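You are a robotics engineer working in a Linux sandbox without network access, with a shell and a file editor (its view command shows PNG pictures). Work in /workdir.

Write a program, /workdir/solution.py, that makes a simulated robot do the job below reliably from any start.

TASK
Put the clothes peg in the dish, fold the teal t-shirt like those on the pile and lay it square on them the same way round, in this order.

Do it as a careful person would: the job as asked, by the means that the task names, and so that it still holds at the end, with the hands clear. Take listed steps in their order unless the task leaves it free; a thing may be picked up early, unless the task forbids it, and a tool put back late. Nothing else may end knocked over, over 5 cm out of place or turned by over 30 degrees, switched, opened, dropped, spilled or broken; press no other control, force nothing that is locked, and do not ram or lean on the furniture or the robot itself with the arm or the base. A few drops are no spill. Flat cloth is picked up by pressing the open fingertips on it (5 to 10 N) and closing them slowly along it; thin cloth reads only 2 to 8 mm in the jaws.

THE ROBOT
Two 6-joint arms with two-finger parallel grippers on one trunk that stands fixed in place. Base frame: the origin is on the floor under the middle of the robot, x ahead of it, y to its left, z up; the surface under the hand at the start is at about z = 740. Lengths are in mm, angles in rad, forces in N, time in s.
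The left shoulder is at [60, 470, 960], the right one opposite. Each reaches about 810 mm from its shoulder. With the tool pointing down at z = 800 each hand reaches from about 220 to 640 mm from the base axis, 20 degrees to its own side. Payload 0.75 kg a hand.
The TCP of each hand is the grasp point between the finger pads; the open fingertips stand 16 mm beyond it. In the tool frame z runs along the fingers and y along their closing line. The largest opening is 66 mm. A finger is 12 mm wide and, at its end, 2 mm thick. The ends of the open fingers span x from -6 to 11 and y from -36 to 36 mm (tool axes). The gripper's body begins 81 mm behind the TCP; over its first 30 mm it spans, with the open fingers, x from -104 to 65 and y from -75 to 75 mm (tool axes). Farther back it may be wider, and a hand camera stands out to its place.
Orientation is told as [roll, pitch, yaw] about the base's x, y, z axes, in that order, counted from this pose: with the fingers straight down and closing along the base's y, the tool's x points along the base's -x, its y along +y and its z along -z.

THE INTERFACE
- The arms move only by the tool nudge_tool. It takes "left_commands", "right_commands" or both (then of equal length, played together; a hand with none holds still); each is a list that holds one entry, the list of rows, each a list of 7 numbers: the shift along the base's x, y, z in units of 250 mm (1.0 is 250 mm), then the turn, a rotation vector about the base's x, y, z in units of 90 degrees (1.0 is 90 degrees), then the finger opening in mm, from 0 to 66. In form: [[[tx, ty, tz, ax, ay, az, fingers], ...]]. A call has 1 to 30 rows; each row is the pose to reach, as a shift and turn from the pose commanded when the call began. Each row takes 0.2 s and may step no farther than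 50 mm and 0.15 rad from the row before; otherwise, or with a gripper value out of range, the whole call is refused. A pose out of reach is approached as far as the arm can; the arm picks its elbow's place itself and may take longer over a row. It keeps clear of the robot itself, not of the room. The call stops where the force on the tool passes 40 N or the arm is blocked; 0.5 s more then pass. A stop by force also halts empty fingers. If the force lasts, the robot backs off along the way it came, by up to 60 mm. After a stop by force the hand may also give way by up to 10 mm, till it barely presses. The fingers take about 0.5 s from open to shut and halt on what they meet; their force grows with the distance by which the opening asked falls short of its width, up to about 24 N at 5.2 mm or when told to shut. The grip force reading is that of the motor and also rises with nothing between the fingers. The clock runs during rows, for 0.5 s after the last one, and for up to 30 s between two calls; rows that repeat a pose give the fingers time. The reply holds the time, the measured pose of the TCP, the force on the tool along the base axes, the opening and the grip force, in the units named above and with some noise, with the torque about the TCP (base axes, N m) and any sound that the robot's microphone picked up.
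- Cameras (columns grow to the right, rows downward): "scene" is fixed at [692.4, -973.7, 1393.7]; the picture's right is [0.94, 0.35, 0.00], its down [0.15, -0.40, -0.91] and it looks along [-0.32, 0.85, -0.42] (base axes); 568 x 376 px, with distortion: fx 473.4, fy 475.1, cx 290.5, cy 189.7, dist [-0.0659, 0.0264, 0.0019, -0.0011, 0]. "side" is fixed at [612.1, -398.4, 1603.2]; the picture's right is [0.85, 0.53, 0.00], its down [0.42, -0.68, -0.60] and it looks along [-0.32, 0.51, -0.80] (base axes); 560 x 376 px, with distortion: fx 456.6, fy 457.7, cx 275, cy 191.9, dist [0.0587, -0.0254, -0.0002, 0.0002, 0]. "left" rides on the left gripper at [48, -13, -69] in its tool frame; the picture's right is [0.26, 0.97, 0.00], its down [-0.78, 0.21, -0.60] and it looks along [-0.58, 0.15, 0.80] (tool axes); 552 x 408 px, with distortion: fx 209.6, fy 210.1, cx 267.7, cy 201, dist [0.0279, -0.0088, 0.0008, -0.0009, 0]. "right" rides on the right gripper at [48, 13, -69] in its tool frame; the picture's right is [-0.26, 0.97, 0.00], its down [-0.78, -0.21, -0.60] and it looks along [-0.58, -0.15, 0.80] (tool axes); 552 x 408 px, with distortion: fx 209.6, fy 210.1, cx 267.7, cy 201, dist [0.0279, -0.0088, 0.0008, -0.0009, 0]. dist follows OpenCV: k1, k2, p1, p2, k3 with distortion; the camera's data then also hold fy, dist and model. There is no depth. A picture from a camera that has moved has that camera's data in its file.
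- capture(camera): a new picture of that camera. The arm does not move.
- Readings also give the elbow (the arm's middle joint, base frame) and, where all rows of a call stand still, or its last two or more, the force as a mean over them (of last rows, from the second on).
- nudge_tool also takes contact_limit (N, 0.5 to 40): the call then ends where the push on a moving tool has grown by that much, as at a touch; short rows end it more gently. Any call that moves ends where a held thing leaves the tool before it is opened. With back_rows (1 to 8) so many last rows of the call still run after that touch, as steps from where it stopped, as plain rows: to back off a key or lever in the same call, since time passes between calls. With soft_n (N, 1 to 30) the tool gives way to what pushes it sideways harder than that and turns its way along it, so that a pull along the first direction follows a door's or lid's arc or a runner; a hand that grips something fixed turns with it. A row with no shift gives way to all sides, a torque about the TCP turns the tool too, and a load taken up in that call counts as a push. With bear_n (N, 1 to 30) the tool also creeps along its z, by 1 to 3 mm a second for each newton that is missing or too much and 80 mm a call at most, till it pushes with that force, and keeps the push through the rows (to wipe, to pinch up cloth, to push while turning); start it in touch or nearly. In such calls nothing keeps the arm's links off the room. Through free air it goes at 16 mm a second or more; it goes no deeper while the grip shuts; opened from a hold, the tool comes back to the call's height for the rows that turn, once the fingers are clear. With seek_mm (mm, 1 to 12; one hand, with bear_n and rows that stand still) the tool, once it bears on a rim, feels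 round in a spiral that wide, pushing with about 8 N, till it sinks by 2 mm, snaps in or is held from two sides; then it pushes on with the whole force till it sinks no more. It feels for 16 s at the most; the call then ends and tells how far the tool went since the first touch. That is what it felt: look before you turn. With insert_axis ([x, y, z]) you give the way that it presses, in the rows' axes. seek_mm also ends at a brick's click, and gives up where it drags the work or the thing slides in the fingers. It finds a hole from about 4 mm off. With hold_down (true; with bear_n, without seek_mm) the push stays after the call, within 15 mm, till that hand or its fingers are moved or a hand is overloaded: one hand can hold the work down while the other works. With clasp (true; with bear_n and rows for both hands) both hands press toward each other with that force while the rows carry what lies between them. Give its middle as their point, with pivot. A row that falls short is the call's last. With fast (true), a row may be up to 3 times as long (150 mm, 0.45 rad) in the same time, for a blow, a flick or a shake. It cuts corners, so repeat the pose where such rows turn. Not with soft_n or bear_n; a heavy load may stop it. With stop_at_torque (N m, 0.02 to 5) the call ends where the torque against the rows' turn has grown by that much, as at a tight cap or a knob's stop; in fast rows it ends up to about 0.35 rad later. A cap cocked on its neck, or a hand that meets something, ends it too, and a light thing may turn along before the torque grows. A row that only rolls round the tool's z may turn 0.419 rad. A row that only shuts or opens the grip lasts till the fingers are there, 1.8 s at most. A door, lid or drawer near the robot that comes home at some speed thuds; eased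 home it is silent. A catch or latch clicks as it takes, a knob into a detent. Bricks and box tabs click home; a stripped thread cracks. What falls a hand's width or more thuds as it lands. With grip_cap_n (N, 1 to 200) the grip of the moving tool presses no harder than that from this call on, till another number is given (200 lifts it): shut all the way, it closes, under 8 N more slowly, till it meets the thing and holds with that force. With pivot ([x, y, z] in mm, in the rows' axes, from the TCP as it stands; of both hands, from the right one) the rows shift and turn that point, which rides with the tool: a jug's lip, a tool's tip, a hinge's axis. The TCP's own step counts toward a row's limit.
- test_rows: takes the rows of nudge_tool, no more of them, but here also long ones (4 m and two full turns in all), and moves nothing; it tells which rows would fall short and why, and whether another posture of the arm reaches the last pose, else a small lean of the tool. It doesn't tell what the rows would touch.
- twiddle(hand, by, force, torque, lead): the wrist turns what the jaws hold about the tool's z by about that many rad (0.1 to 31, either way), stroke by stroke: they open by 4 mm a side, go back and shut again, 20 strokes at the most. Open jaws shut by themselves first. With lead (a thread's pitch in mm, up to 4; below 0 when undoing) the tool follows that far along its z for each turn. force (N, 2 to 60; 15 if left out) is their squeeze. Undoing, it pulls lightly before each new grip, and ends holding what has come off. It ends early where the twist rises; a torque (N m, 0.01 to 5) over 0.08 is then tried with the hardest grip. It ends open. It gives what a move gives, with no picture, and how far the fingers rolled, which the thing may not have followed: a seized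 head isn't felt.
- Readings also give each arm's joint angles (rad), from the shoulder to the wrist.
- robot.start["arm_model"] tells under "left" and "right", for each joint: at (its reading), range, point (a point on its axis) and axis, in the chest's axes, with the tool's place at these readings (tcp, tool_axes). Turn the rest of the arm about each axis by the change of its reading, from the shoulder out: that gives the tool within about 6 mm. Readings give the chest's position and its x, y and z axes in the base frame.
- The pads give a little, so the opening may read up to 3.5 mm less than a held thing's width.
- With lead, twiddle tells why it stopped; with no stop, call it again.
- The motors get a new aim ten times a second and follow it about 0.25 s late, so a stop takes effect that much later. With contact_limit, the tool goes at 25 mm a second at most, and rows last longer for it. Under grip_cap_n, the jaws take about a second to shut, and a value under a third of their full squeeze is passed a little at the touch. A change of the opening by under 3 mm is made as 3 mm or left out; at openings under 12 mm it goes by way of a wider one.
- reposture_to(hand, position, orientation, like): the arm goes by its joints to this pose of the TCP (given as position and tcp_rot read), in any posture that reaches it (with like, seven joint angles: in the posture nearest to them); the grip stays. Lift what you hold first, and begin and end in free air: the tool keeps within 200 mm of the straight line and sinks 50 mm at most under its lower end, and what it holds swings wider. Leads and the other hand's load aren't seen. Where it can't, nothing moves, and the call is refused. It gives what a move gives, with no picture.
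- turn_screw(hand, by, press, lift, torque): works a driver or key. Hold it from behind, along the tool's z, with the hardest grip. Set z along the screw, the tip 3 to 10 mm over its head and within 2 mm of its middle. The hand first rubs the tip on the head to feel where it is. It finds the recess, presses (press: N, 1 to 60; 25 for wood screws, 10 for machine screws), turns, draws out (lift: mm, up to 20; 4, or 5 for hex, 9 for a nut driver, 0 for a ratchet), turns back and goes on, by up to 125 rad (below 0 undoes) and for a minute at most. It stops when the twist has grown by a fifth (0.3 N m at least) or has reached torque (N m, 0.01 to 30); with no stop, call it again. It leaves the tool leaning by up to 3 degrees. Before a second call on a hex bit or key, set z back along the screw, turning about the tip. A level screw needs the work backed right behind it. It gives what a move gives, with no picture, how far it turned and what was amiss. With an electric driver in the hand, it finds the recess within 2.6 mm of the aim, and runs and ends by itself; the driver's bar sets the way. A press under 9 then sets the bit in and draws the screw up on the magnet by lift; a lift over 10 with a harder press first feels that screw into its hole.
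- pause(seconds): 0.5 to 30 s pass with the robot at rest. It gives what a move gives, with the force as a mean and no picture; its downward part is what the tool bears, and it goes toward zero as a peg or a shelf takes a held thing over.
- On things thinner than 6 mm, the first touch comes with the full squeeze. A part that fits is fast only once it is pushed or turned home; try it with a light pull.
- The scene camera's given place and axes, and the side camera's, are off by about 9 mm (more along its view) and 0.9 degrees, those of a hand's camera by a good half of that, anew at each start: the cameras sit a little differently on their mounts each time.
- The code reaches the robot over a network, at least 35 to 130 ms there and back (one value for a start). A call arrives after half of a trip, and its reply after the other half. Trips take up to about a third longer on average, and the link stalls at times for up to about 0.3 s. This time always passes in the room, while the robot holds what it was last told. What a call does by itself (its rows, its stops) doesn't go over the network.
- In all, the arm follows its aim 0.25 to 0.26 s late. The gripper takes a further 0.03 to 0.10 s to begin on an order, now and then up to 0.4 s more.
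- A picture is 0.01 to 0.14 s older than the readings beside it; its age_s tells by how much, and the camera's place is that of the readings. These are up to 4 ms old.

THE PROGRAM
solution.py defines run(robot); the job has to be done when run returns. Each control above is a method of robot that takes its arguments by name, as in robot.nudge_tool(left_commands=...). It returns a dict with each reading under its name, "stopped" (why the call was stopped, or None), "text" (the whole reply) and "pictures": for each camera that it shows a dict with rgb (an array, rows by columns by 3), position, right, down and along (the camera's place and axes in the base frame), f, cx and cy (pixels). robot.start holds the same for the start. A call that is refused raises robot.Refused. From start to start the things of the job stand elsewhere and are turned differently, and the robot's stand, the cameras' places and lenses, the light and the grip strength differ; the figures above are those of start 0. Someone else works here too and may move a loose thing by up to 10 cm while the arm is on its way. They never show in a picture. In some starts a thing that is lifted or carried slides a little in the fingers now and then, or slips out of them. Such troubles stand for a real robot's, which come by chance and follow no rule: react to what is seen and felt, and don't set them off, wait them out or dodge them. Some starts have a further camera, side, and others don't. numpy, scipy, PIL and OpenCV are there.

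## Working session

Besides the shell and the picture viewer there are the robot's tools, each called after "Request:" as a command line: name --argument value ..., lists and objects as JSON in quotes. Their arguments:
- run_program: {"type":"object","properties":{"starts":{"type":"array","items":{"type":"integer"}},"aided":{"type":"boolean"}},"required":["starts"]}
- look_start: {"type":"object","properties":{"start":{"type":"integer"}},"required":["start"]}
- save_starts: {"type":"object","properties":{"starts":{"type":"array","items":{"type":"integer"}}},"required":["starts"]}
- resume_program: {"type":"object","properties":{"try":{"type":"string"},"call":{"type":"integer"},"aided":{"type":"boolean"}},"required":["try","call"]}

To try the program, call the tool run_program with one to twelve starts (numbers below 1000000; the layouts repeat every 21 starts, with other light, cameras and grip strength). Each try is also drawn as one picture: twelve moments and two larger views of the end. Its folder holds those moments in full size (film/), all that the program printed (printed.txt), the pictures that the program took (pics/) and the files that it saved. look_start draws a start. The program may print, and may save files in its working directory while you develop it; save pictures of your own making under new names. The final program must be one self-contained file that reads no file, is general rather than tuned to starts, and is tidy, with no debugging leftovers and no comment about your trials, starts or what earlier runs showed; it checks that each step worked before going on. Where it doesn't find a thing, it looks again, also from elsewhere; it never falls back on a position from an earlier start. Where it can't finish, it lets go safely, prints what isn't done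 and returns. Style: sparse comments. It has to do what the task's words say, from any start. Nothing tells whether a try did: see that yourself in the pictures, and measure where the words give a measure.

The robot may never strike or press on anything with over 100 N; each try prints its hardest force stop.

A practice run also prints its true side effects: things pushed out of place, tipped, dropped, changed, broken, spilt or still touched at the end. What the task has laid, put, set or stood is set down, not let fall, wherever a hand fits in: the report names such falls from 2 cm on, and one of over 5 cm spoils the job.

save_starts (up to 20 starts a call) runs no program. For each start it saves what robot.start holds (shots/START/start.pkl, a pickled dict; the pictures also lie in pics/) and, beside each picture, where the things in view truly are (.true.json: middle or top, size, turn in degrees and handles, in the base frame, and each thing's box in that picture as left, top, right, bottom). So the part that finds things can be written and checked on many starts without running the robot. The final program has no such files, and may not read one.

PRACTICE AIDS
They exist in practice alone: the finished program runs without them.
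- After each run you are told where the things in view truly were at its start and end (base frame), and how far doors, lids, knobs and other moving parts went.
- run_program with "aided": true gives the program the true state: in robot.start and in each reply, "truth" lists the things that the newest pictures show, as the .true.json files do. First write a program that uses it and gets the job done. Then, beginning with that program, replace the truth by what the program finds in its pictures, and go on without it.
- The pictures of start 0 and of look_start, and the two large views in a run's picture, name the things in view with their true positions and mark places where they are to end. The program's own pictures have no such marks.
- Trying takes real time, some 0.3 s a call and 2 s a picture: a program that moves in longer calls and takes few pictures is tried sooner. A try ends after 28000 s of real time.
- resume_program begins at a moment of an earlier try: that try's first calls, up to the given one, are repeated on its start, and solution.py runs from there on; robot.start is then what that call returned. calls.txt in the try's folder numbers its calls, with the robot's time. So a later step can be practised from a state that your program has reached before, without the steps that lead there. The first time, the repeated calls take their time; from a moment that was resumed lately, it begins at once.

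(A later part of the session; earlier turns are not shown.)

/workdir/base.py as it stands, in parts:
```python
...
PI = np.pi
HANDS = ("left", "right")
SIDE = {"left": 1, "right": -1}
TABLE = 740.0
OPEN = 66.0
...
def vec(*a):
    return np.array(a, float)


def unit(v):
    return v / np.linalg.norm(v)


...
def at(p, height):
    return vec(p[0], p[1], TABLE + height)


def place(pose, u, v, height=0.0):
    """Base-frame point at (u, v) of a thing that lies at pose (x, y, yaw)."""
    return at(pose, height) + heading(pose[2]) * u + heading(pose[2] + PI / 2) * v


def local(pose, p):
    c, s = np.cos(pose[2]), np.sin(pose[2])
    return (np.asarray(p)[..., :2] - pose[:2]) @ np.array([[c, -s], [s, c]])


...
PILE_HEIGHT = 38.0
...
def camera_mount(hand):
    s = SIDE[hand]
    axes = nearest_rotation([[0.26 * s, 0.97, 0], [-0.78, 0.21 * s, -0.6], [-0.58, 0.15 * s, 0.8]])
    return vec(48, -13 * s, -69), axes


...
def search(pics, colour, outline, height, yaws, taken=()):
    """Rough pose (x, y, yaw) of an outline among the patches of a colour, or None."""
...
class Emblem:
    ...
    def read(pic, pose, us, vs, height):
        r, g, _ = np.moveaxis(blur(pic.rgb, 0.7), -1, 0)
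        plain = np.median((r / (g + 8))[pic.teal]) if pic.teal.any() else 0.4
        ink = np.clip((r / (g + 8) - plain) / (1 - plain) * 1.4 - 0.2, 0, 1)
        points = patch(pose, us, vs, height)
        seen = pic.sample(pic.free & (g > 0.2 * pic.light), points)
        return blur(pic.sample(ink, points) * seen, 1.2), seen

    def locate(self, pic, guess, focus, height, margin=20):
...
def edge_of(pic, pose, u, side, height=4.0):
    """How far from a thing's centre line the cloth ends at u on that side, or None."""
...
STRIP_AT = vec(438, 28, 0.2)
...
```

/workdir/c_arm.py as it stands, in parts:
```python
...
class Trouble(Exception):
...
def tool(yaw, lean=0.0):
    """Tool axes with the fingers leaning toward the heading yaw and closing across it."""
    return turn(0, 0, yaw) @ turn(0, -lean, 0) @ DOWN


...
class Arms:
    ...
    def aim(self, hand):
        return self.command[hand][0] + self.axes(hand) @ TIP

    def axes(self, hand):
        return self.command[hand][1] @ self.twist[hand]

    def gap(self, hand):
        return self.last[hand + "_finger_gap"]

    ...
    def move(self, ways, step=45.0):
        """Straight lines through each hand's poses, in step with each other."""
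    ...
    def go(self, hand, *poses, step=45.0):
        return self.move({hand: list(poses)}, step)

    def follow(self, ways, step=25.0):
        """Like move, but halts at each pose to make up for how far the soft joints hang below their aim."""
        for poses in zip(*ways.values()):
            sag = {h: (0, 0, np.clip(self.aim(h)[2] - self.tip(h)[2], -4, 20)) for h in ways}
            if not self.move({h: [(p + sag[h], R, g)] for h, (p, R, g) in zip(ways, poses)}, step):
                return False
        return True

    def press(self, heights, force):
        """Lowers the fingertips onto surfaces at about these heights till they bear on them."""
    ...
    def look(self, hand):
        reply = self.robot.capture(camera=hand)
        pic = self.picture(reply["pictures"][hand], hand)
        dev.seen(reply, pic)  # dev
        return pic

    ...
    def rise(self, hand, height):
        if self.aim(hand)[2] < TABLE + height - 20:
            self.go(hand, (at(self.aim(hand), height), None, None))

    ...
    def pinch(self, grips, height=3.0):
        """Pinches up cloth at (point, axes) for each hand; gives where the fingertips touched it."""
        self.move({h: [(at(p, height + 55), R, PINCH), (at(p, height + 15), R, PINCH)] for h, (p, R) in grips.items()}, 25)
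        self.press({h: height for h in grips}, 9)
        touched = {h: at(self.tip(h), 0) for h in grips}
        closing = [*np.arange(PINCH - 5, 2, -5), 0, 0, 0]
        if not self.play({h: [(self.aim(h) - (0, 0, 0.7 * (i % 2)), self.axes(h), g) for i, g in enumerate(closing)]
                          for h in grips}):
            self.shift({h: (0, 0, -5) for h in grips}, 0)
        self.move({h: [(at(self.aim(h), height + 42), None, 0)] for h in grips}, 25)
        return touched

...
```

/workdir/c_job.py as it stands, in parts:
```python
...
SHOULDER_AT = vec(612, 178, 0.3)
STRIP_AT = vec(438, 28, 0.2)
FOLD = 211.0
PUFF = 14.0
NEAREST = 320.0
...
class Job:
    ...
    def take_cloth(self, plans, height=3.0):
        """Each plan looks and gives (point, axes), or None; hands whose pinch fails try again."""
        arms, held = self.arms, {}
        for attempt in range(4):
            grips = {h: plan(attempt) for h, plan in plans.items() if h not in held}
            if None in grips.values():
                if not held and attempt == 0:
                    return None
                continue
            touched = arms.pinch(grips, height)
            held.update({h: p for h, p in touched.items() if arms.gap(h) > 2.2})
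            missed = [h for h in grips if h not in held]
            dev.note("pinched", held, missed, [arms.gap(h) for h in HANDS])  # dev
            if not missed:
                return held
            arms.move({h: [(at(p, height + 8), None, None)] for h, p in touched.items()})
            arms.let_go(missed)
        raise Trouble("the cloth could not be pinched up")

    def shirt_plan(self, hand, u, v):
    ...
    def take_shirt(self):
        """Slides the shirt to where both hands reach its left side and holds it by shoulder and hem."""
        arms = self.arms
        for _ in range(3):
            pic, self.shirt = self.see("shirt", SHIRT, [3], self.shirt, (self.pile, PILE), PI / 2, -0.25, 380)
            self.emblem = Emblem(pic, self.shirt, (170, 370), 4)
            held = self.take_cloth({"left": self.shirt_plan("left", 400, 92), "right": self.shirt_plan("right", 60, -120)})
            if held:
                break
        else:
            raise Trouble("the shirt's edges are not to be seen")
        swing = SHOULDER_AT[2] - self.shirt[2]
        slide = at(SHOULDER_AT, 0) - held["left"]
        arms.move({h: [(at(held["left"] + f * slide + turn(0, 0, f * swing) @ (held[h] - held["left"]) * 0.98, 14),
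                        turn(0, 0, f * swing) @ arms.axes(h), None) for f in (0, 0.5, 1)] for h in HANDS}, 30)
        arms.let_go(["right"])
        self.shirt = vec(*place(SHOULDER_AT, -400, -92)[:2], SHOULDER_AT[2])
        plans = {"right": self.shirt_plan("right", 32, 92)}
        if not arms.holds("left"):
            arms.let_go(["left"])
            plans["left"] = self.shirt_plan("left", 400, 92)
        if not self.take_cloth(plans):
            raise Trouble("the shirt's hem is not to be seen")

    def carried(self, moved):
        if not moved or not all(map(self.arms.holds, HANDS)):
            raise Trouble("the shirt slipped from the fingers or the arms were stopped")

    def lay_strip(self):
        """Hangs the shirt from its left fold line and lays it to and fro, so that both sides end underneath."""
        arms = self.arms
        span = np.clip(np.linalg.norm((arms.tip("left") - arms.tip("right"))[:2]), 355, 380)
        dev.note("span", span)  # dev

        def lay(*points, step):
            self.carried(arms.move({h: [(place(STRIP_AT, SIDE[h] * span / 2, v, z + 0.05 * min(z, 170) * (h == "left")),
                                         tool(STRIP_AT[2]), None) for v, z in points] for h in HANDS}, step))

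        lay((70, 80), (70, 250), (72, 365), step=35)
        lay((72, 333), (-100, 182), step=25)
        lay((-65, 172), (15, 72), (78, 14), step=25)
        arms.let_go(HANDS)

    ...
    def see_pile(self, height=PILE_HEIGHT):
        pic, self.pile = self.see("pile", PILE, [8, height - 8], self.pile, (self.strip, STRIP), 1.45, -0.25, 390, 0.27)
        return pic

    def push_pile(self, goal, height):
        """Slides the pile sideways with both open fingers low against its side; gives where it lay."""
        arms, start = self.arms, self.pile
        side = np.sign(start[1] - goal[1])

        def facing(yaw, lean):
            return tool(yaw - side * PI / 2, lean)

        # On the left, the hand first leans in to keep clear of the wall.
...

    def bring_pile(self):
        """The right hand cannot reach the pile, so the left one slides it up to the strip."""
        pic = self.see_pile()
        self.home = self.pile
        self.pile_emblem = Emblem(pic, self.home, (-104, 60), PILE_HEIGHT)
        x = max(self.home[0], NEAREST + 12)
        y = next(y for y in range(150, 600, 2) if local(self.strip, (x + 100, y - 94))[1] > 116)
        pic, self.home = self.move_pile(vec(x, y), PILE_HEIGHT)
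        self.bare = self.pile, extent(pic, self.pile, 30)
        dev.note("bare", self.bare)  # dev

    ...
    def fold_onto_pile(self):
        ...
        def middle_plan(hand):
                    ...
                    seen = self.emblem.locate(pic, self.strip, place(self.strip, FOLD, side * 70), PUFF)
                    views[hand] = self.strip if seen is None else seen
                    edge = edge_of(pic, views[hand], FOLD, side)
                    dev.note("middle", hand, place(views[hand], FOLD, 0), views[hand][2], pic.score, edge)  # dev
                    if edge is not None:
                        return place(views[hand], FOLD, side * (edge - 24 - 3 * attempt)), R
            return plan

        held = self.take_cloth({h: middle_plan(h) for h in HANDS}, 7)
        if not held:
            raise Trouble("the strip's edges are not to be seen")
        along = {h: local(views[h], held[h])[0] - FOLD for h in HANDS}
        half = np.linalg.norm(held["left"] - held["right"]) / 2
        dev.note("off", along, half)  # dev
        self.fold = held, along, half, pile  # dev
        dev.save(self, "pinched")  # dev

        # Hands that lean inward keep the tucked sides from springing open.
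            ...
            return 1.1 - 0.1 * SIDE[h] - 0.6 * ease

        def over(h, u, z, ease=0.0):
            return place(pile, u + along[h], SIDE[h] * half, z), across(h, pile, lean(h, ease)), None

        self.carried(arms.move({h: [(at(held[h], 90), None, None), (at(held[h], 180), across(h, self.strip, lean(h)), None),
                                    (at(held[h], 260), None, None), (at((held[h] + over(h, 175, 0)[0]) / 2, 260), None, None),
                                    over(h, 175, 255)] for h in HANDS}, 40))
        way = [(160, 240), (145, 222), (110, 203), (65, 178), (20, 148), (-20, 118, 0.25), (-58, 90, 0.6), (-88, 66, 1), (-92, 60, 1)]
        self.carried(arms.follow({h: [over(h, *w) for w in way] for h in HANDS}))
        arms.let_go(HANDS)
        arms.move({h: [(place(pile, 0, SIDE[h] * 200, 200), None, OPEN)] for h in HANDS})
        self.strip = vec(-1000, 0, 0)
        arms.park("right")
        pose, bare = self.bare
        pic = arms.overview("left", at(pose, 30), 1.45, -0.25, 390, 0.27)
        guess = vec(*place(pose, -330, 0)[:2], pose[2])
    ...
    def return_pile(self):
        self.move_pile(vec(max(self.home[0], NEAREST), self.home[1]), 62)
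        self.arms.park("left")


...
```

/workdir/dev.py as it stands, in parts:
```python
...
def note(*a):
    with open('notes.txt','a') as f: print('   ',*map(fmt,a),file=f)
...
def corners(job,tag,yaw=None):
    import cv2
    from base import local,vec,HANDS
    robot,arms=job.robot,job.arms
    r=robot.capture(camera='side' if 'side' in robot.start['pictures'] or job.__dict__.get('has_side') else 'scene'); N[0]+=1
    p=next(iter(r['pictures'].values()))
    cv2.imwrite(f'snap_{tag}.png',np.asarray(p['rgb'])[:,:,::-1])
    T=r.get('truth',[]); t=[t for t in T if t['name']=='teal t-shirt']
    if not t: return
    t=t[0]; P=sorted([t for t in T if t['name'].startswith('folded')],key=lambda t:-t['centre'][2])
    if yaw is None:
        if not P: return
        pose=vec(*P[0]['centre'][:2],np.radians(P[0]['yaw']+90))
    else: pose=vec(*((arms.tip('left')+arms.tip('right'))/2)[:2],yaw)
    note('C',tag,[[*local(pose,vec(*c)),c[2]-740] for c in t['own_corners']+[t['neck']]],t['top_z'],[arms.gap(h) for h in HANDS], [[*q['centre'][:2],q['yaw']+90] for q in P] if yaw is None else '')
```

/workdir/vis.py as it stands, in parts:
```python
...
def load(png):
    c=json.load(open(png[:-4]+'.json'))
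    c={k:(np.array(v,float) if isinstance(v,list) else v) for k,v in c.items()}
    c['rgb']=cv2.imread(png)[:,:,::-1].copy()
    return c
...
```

View /workdir/runs/017_start26/film.png

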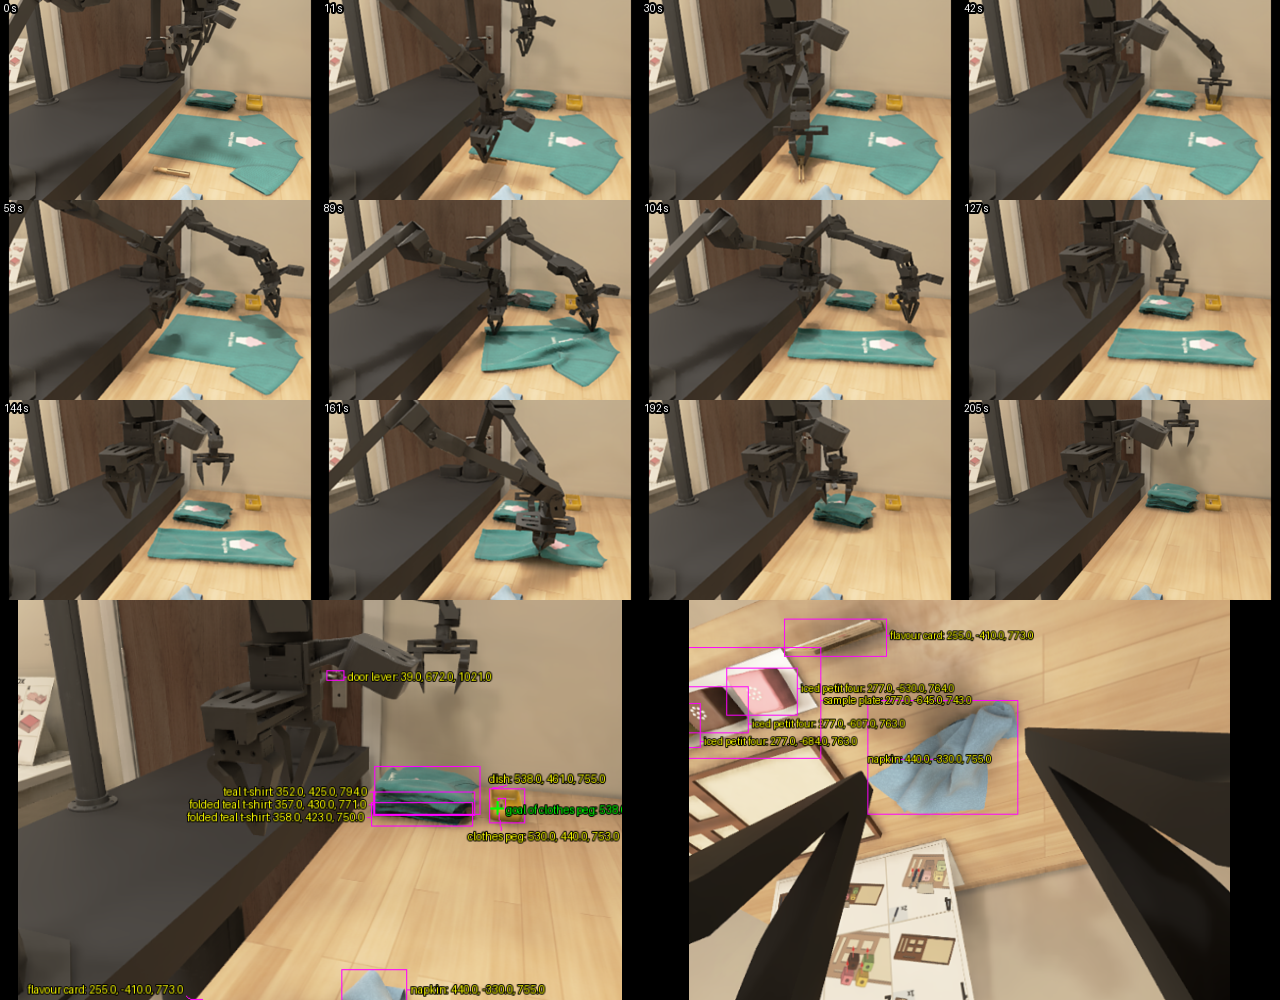

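```bash
cd /workdir && python3 -c "
import json
for t in json.load(open('shots/0/pics/000_side.true.json'))['things']:
    if 'shirt' in t['name']: print(t)
" | cut -c1-900; ls runs/018_start29/pics | grep -v -E 'png|[a-z]\.json' | head; ls runs/018_start29/pics | grep true | head -3; cat build.py
```

```text
{'name': 'teal t-shirt', 'centre': [468.0, 90.0, 742.0], 'corners': [[237.0, -76.0, 742.0], [583.0, -162.0, 743.0], [583.0, 342.0, 743.0], [237.0, 257.0, 742.0]], 'top_z': 748.0, 'own_corners': [[237.0, 257.0, 742.0], [237.0, -76.0, 742.0], [583.0, -162.0, 743.0], [583.0, 342.0, 743.0]], 'lies_open': 1.0, 'neck': [671.0, 90.0, 742.0], 'box': [205, 160, 447, 385]}
{'name': 'folded teal t-shirt', 'centre': [361.0, 442.0, 771.0], 'size': [189.0, 229.0, 21.0], 'yaw': -84.0, 'tilt': 0, 'foot_top_z': [761.0, 782.0], 'box': [314, 93, 411, 163]}
{'name': 'folded teal t-shirt', 'centre': [361.0, 448.0, 750.0], 'size': [189.0, 229.0, 21.0], 'yaw': -87.0, 'tilt': 0, 'foot_top_z': [738.0, 762.0], 'box': [311, 120, 408, 166]}
import sys,re
src=''.join(open(f).read() for f in ('c_geo.py','c_vis.py','c_vis2.py','c_arm.py','c_job.py'))
if len(sys.argv)>1:
    src=''.join(l for l in src.splitlines(True) if not l.rstrip().endswith('# dev'))
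    assert 'dev.' not in src
else:
    src=src.replace('import cv2\n','import sys; sys.path.insert(0,"/workdir"); import dev  # dev\nimport cv2\n',1)
open('solution.py','w').write(src); compile(src,'s','exec'); print(len(src.splitlines()),'lines')
```

```bash
cd /workdir && cat > t5.py <<'E'
import re,sys,glob,numpy as np
from base import local,vec,STRIP_AT
for d in sorted(sum((glob.glob(f'runs/{r}_*') for r in sys.argv[1:]),[])):
    T=open(d+'/notes.txt').read()
    m=re.search(r'TRUE strip shirt (\S+) neck (\S+) top (\d+)',T)
    if not m: continue
    C=np.array(eval(m[1])+[eval(m[2])],float)
    g=re.findall(r'pinched .*(\[[\d.,]+\])\n    span (\d+)',T)
    L=re.findall(r'lay<lay_strip t=\d+ \|l (\S+) .*?gap=([\d.]+) \|r (\S+) .*?gap=([\d.]+)',T)
    z=[(int(l[0].split(',')[2])-740,int(l[2].split(',')[2])-740) for l in L]
    sp=[round(np.linalg.norm(np.array(eval(l[0]))[:2]-np.array(eval(l[2]))[:2])) for l in L]
    e=re.search(r'edges (\S+)',T)[1]
    print(d[5:],g[-1] if g else '',str(local(STRIP_AT,C).round().astype(int).tolist()).replace(' ',''),m[3],z[1],sp,e)
E
python3 t5.py 016 017 018
```

```text
Traceback (most recent call last):
  File "/workdir/t5.py", line 13, in <module>
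    print(d[5:],g[-1] if g else '',str(local(STRIP_AT,C).round().astype(int).tolist()).replace(' ',''),m[3],z[1],sp,e)
                                                                                                            ~^^^
IndexError: list index out of range
```

```bash
cd /workdir && sed -i 's/z\[1\],sp/z[1:2],sp/; s/lay<lay_strip t/lay<\\w+ t/' t5.py && python3 t5.py 016 017 018 | sed 's/, /,/g'
```

```text
016_start0  [[-208,38],[-211,-23],[120,44],[137,-59],[215,0]] 765 [(180,181)] [355,358,355] [[None,81,84,88,149],[111,104,99,94,89]]
016_start25  [[-209,36],[-215,-32],[101,35],[138,-54],[209,-11]] 765 [(176,181)] [353,357,353] [[None,88,89,95,154],[100,93,92,86,80]]
016_start43  [[-212,32],[-207,-49],[127,50],[131,-73],[217,9]] 766 [(177,180)] [362,362,359] [[None,88,84,83,148],[99,98,98,97,96]]
016_start65  [[-211,44],[-205,-6],[141,56],[134,-67],[214,4]] 763 [(180,180)] [354,359,351] [[None,97,89,84,145],[77,83,88,89,92]]
017_start24 ('[3.5,3.8]','361') [[-211,49],[-215,-36],[122,51],[128,-50],[210,13]] 763 [(185,180)] [363,359,359] [[89,89,90,91,nan],[103,102,100,97,97]]
017_start26 ('[3.6,3.4]','355') [[-213,29],[-216,-23],[125,48],[131,-51],[210,4]] 770 [(177,182)] [351,353,351] [[94,94,91,88,nan],[86,89,92,95,98]]
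017_start27 ('[3.7,3.0]','371') [[-214,47],[-220,-35],[119,65],[129,-56],[211,9]] 767 [(181,182)] [368,372,368] [[nan,86,88,89,nan],[104,nan,nan,93,91]]
017_start29 ('[3.1,3.1]','380') [[-201,38],[-214,-28],[104,32],[145,-35],[215,-23]] 766 [(185,182)] [375,381,378] [[92,99,102,103,nan],[93,81,79,73,68]]
017_start33 ('[3.4,3.1]','372') [[-216,51],[-207,-17],[135,63],[118,-64],[217,19]] 761 [(176,181)] [370,371,369] [[102,94,89,85,nan],[86,91,93,93,97]]
017_start36 ('[3.2,3.2]','367') [[-222,34],[-217,-32],[119,72],[117,-57],[210,22]] 764 [(183,182)] [366,369,364] [[90,84,80,76,nan],[95,95,94,89,91]]
017_start43 ('[3.0,3.5]','371') [[-212,64],[-212,-51],[122,44],[118,-67],[213,12]] 776 [(175,181)] [371,371,369] [[87,83,82,83,nan],[105,104,100,99,98]]
017_start65 ('[3.4,3.4]','368') [[-216,39],[-207,-19],[140,44],[128,-75],[216,11]] 761 [(181,181)] [366,370,365] [[nan,84,81,79,nan],[103,100,100,99,100]]
018_start24 ('[3.5,3.2]','369') [[-220,43],[-224,-42],[112,62],[118,-49],[204,15]] 762 [(182,183)] [370,366,364] [[94,92,93,95,nan],[94,92,89,87,85]]
018_start28 ('[3.7,3.5]','370') [[-219,40],[-218,-34],[116,70],[125,-54],[207,13]] 764 [(179,180)] [368,368,367] [[88,89,87,89,94],[95,89,90,86,86]]
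018_start29 ('[2.8,2.4]','380') [[-188,18],[-144,24],[136,23],[141,-42],[226,-16]] 772 [(179,181)] [376,379,377] [[nan,103,101,99,nan],[54,74,89,87,84]]
018_start30 ('[3.5,3.1]','366') [[-209,65],[-213,-7],[132,69],[128,-50],[212,2]] 765 [(184,181)] [360,366,363] [[nan,100,95,93,nan],[84,81,80,80,83]]
018_start32 ('[3.7,3.1]','366') [[-208,32],[-208,-45],[111,44],[134,-40],[212,-8]] 768 [(173,180)] [364,366,367] [[nan,95,92,94,nan],[96,84,84,81,81]]
018_start34 ('[3.0,3.2]','370') [[-213,50],[-231,-53],[87,38],[126,-49],[203,-6]] 768 [(177,181)] [365,366,367] [[nan,87,90,92,98],[117,110,105,96,89]]
018_start36 ('[2.9,3.2]','365') [[-215,46],[-209,-30],[120,49],[126,-62],[213,4]] 762 [(184,181)] [365,364,360] [[100,94,90,88,nan],[91,90,91,89,88]]
018_start65 ('[3.4,3.4]','366') [[-207,53],[-209,-21],[130,43],[134,-63],[216,1]] 766 [(179,182)] [362,363,363] [[nan,90,88,87,nan],[102,99,99,97,96]]
```

```bash
cd /workdir && for r in 018_start36 018_start30 018_start65 017_start36; do echo == $r; grep "TRUE strip pile" runs/$r/notes.txt | tr '\n' ' '; echo; grep -E "push_pile|  edge " runs/$r/notes.txt | sed -n '3,13p' | sed -E 's/^\[[0-9]+\] ([a-z]+)[^|]*\|l/\1/; s/ gap=[0-9.]+//' | cut -c1-60 | tr '\n' ';'; echo; done
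```

```text
== 018_start36

    edge [373,546,0.02] [356,565,-0.04] 1.00 88;push 355,680,762 lag=-2,2,-6 F=1,-1,3;press 356,681,740 lag=-3,0,-9 F=-4,-4,15;follow 354,645,743 lag=1,-5,-6 F=-2,0,4;follow 359,611,743 lag=-2,-13,-6 F=2,10,10;follow 362,570,743 lag=-4,-14,-6 F=2,10,13;follow 364,527,744 lag=-4,-13,-6 F=3,8,12;follow 366,481,743 lag=-4,-10,-6 F=3,8,11;follow 366,439,744 lag=-2,-9,-6 F=2,6,8;follow 368,408,743 lag=-2,-21,-6 F=-3,14,25;follow 372,374,743 lag=-5,-28,-6 F=-8,20,25;
== 018_start30

    edge [354,445,0.04] [350,453,0.01] 0.99 84;push 346,565,763 lag=-0,1,-7 F=2,1,3;press 346,568,740 lag=-0,-2,-9 F=-1,2,9;follow 343,522,742 lag=4,-0,-5 F=-3,1,4;follow 349,483,743 lag=-1,-7,-5 F=3,5,4;follow 351,440,743 lag=-2,-8,-6 F=2,5,5;follow 349,399,743 lag=2,-12,-6 F=-3,8,13;follow 350,352,743 lag=2,-10,-6 F=-4,8,12;push 343,383,885 lag=7,-1,5 F=-0,1,-3;push 345,115,840 lag=1,-9,-0 F=-4,8,1;[108] pic left look<push_pile;
== 018_start65

    edge [355,545,0.06] [351,552,0.05] 1.00 86;push 344,665,760 lag=-0,2,-4 F=1,-0,2;press 344,668,742 lag=-1,-1,-8 F=-2,1,8;follow 341,623,742 lag=3,0,-4 F=-3,-3,2;follow 344,585,742 lag=2,-7,-3 F=4,6,0;follow 346,541,742 lag=2,-7,-3 F=3,7,-0;follow 346,492,743 lag=3,-2,-3 F=4,4,-2;follow 349,446,743 lag=2,-2,-4 F=2,1,-1;follow 347,401,743 lag=5,-1,-4 F=-4,2,3;follow 348,394,742 lag=0,0,0 F=1,2,5 stopped in row 3 (left ;push 344,428,883 lag=3,-3,7 F=0,1,-3;
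== 017_start36

    edge 99;push 369,670,759 lag=-2,4,-3 F=1,0,2;press 371,679,745 lag=-4,-4,-10 F=-2,2,13;push 364,675,748 lag=3,0,4 F=5,3,-5;follow 364,633,756 lag=3,2,-3 F=-4,-3,2;follow 369,618,757 lag=-1,-23,-11 F=-1,13,20;follow 376,582,757 lag=-7,-27,-13 F=2,16,24;follow 378,538,758 lag=-9,-23,-13 F=2,16,24;follow 380,497,758 lag=-11,-21,-13 F=4,15,22;follow 381,462,758 lag=0,0,0 F=0,-1,2 stopped in row 3 (left;push 381,490,883 lag=0,2,7 F=1,0,-3;
```

```bash
cd /workdir && grep -h "OUT" runs/018_start65/notes.txt | cut -c100-400; grep -E "landing|bare" runs/018_start65/notes.txt | grep -v '^\[' ; grep -n "" runs/018_start65/calls.txt | tail -2 | cut -c1-200; python3 - <<'E'
import pickle
s=pickle.load(open('/workdir/shots/0/start.pkl','rb'))
for j in s['arm_model']['right']['joints'] if isinstance(s['arm_model']['right'],dict) and 'joints' in s['arm_model']['right'] else [s['arm_model']['right']]: print(j)
E
```

```text
0,-2,7 gap=6.0 right hand OUT: row 22 (row 22: joint 2 at its end (1 is at the shoulder); short by 9.0 mm and 0.052 rad)
    bare [[338,269,0.07],[[-116,-92],[108,90]]]
    landing left [338,269,0.07] [354,265,0.08] 0.99
    landing right [338,269,0.07] [357,259,0.04] 0.99
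105:105 186.1 s nudge_tool
106:106 191.2 s nudge_tool
{'at': [0.95103, 0.49026, 0.0, 1.0554, -0.00035, 1.61879, 0.94335], 'range': [[-3.05433, 3.05433], [-1.81514, 1.22173], [0.0, 0.0], [0.03491, 3.10669], [-3.05433, 3.05433], [-1.8326, 2.19911], [-3.05433, 3.05433]], 'point': [[60.0, -470.0, -48.1], [60.0, -470.0, 0.0], [60.0, -470.0, 0.0], [172.6, -312.2, 236.6], [288.7, -149.5, 241.6], [346.8, -68.1, 244.1], [345.4, -70.1, 139.4]], 'axis': [[0.0, 0.0, 1.0], [-0.814, 0.5808, 0.0], [0.0, 0.0, 0.0], [-0.814, 0.5808, 0.0], [0.5807, 0.8138, 0.0251], [-0.814, 0.5808, -0.0004], [-0.013, -0.0189, -0.9997]], 'slides': [False, False, False, False, False, False, False], 'tcp': [344.2, -71.9, 44.5], 'tool_axes': [[-0.9999, -0.0068, 0.0124], [-0.007, 0.9998, -0.0188], [-0.0122, -0.0189, -0.9997]]}
```

```bash
cd /workdir && cp c_job.py c_job_v18.bak && cp c_arm.py c_arm_v18.bak && python3 - <<'E'
import re
s=open('c_job.py').read()
def rep(a,b,n=1):
    global s
    assert s.count(a)>=1,a
    s=s.replace(a,b) if n==0 else s.replace(a,b,n)
rep("FOLD = 211.0","FOLD = 216.0\nHALF = 88.0")
rep('self.shirt_plan("left", 400, 92)','self.shirt_plan("left", 400, HALF)',0)
rep('self.shirt_plan("right", 32, 92)','self.shirt_plan("right", 32, HALF)')
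rep('place(SHOULDER_AT, -400, -92)','place(SHOULDER_AT, -400, -HALF)')
rep("if arms.gap(h) > 2.2})","if arms.gap(h) > (2.6 if attempt < 2 else 1.8)})")
rep("""        lay((72, 333), (-100, 182), step=25)
        lay((-65, 172), (15, 72), (78, 14), step=25)""","""        lay((72, 329), (-102, 173), step=25)
        lay((-68, 163), (8, 68), (67, 14), step=25)""")
rep("(-58, 90, 0.6), (-88, 66, 1), (-92, 60, 1)]","(-55, 90, 0.6), (-83, 66, 1), (-86, 60, 1)]")
a=s.index("    def push_pile"); b=s.index("    def bring_pile")
s=s[:a]+'''    def push_pile(self, goal, bare):
        """Slides the pile sideways with both open fingers against its lowest shirt; gives where it lay."""
        arms, start = self.arms, self.pile
        side = np.sign(start[1] - goal[1])

        def facing(yaw, lean):
            return tool(yaw - side * PI / 2, lean)

        # On the left, the hand first leans in to keep clear of the wall.
        arms.rise("left", 150)
        arms.go("left", (place(start, 0, side * 30, 190), facing(start[2], -0.2 * side), OPEN),
                (place(start, 0, side * 95, 150), None, None), (place(start, 0, side * 112, 100), None, None))
        pic = arms.look("left")
        seen = self.pile_emblem.locate(pic, start, at(start, 0), PILE_HEIGHT, 25) if bare else None
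        start = start if seen is None else vec(*seen[:2], start[2])
        edge = edge_of(pic, start, 0, side, 6)
        dev.note("edge", self.pile, seen, edge)  # dev
        behind = place(start, 0, side * (119 if edge is None else np.clip(edge, 75, 115) + 30))
        arms.go("left", (at(behind, 70), None, None), (at(behind, 16), None, None), step=25)
        arms.press({"left": 0}, 4)
        floor = np.clip(arms.tip("left")[2] - TABLE, -8, 4)

        # The pile moves straight away from the line of the two fingers.
        yaw = np.clip(side * (goal[0] - start[0]) / max(abs(goal[1] - start[1]), 150), -0.12, 0.12)
        way = place((*goal[:2], yaw), 0, side * 100) - behind
        length = np.linalg.norm(way)
        arms.go("left", (at(behind + 16 * unit(way), floor + 5), facing(yaw, 0.15), None), step=16)
        for done in np.linspace(22, length, int(length / 40) + 2):
            if arms.tip("left")[2] > TABLE + floor + 8:
                arms.go("left", (at(arms.tip("left") - 12 * unit(way), floor + 4), None, None))
                arms.press({"left": floor + 4}, -9)
            if not arms.follow({"left": [(at(behind + done * unit(way), floor + 4), None, None)]}, 16):
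                break
        back = at(arms.tip("left"), 0) - 30 * unit(way)
        arms.go("left", (at(back, 25), None, None), (at(back, 150), None, None))
        self.pile = vec(*goal[:2], yaw)
        dev.corners(self, "pushed")  # dev
        return start

    def move_pile(self, goal, bare, within):
        """Gives a picture of the pile at its goal, and where it lay before."""
        starts = []
        for _ in range(3):
            starts.append(self.push_pile(goal, bare))
            pic = self.see_pile(PILE_HEIGHT if bare else 62)
            if -35 < self.pile[1] - goal[1] < within and abs(self.pile[2]) < 0.3:
                return pic, starts[0]
        raise Trouble("the pile would not slide into place")

'''+s[b:]
rep("self.move_pile(vec(x, y), PILE_HEIGHT)","self.move_pile(vec(x, y), True, 20)")
rep("self.move_pile(vec(max(self.home[0], NEAREST), self.home[1]), 62)","self.move_pile(vec(max(self.home[0], NEAREST), self.home[1]), False, 35)")
rep('''        held = self.take_cloth({h: middle_plan(h) for h in HANDS}, 7)
''','''        dev.PROBE[0] = self, views  # dev
        held = self.take_cloth({h: middle_plan(h) for h in HANDS}, 7)
        dev.PROBE[0] = None  # dev
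''')
rep('''        way = [(160, 240)''','''        dev.corners(self, "hang", pile[2])  # dev
        way = [(160, 240)''')
rep('''        if not moved or not all(map(self.arms.holds, HANDS)):''','''        if self.arms.last["stopped"] or not all(map(self.arms.holds, HANDS)):''')
open('c_job.py','w').write(s)
s=open('c_arm.py').read()
rep('''            if not self.move({h: [(p + sag[h], R, g)] for h, (p, R, g) in zip(ways, poses)}, step):
                return False''','''            self.move({h: [(p + sag[h], R, g)] for h, (p, R, g) in zip(ways, poses)}, step)
            if self.last["stopped"]:
                return False''')
rep('''        closing = [''','''        dev.probe("pressed", grips)  # dev
        closing = [''')
rep('''        self.move({h: [(at(self.aim(h), height + 42), None, 0)] for h in grips}, 25)
''','''        dev.probe("closed", grips)  # dev
        self.move({h: [(at(self.aim(h), height + 42), None, 0)] for h in grips}, 25)
''')
open('c_arm.py','w').write(s)
s=open('dev.py').read()
rep("t['top_z'],[arms.gap(h) for h in HANDS], [[*q","t['top_z'],[arms.gap(h) for h in HANDS], [[*q")
s+='''    if tag in('laid','end','patted'): note('K',tag,[local(pose,vec(*c)) for c in t['corners']],local(pose,vec(*t['centre'])),t['lies_open'])

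PROBE=[None]
def probe(tag,hands):
    if PROBE[0] is None: return
    from base import local,vec,place,FOLD,SIDE,PUFF
    job,views=PROBE[0]; arms=job.arms
    for h in hands:
        tw=dict(arms.twist); pic=arms.look(h); arms.twist=tw
        tip=pic.pivot+pic.axes@__import__('base').camera_mount(h)[1].T@vec(2.5,0,16)
        pic.eye=pic.eye+(0,0,740+5-tip[2])
        seen=job.emblem.locate(pic,views[h],place(views[h],FOLD,SIDE[h]*70),PUFF)
        note('P',tag,h,None if seen is None else (local(seen,tip),seen[2]),pic.score,views[h][2],local(views[h],tip))
    t=[t for t in TRUTH[0] if t['name']=='teal t-shirt']
    if t: note('T',tag,[local(job.strip,vec(*c)) for c in t[0]['own_corners']+[t[0]['neck']]])
'''
open('dev.py','w').write(s)
E
python3 build.py && cp solution.py base.py && cat > sum.sh <<'E'
for r in "$@"; do echo == $r; grep -E "edges|packet|  off|C (pushed|laid|hang)|  [KPT] |rror|stopped|NOT|OUT|^    pinched.*\[(left|right)|rouble" runs/$r/notes.txt | grep -v "K end" | sed -E 's/C pushed \[\[.*\]\] [0-9]+ \[[0-9,.]*\]/pushed/; s/ \[6[0-9.]*,6[0-9.]*\]//; s/^ +//; s/^(C laid.*) \[\[.*$/\1/' | cut -c1-150; done
E
```

```text
1087 lines
```

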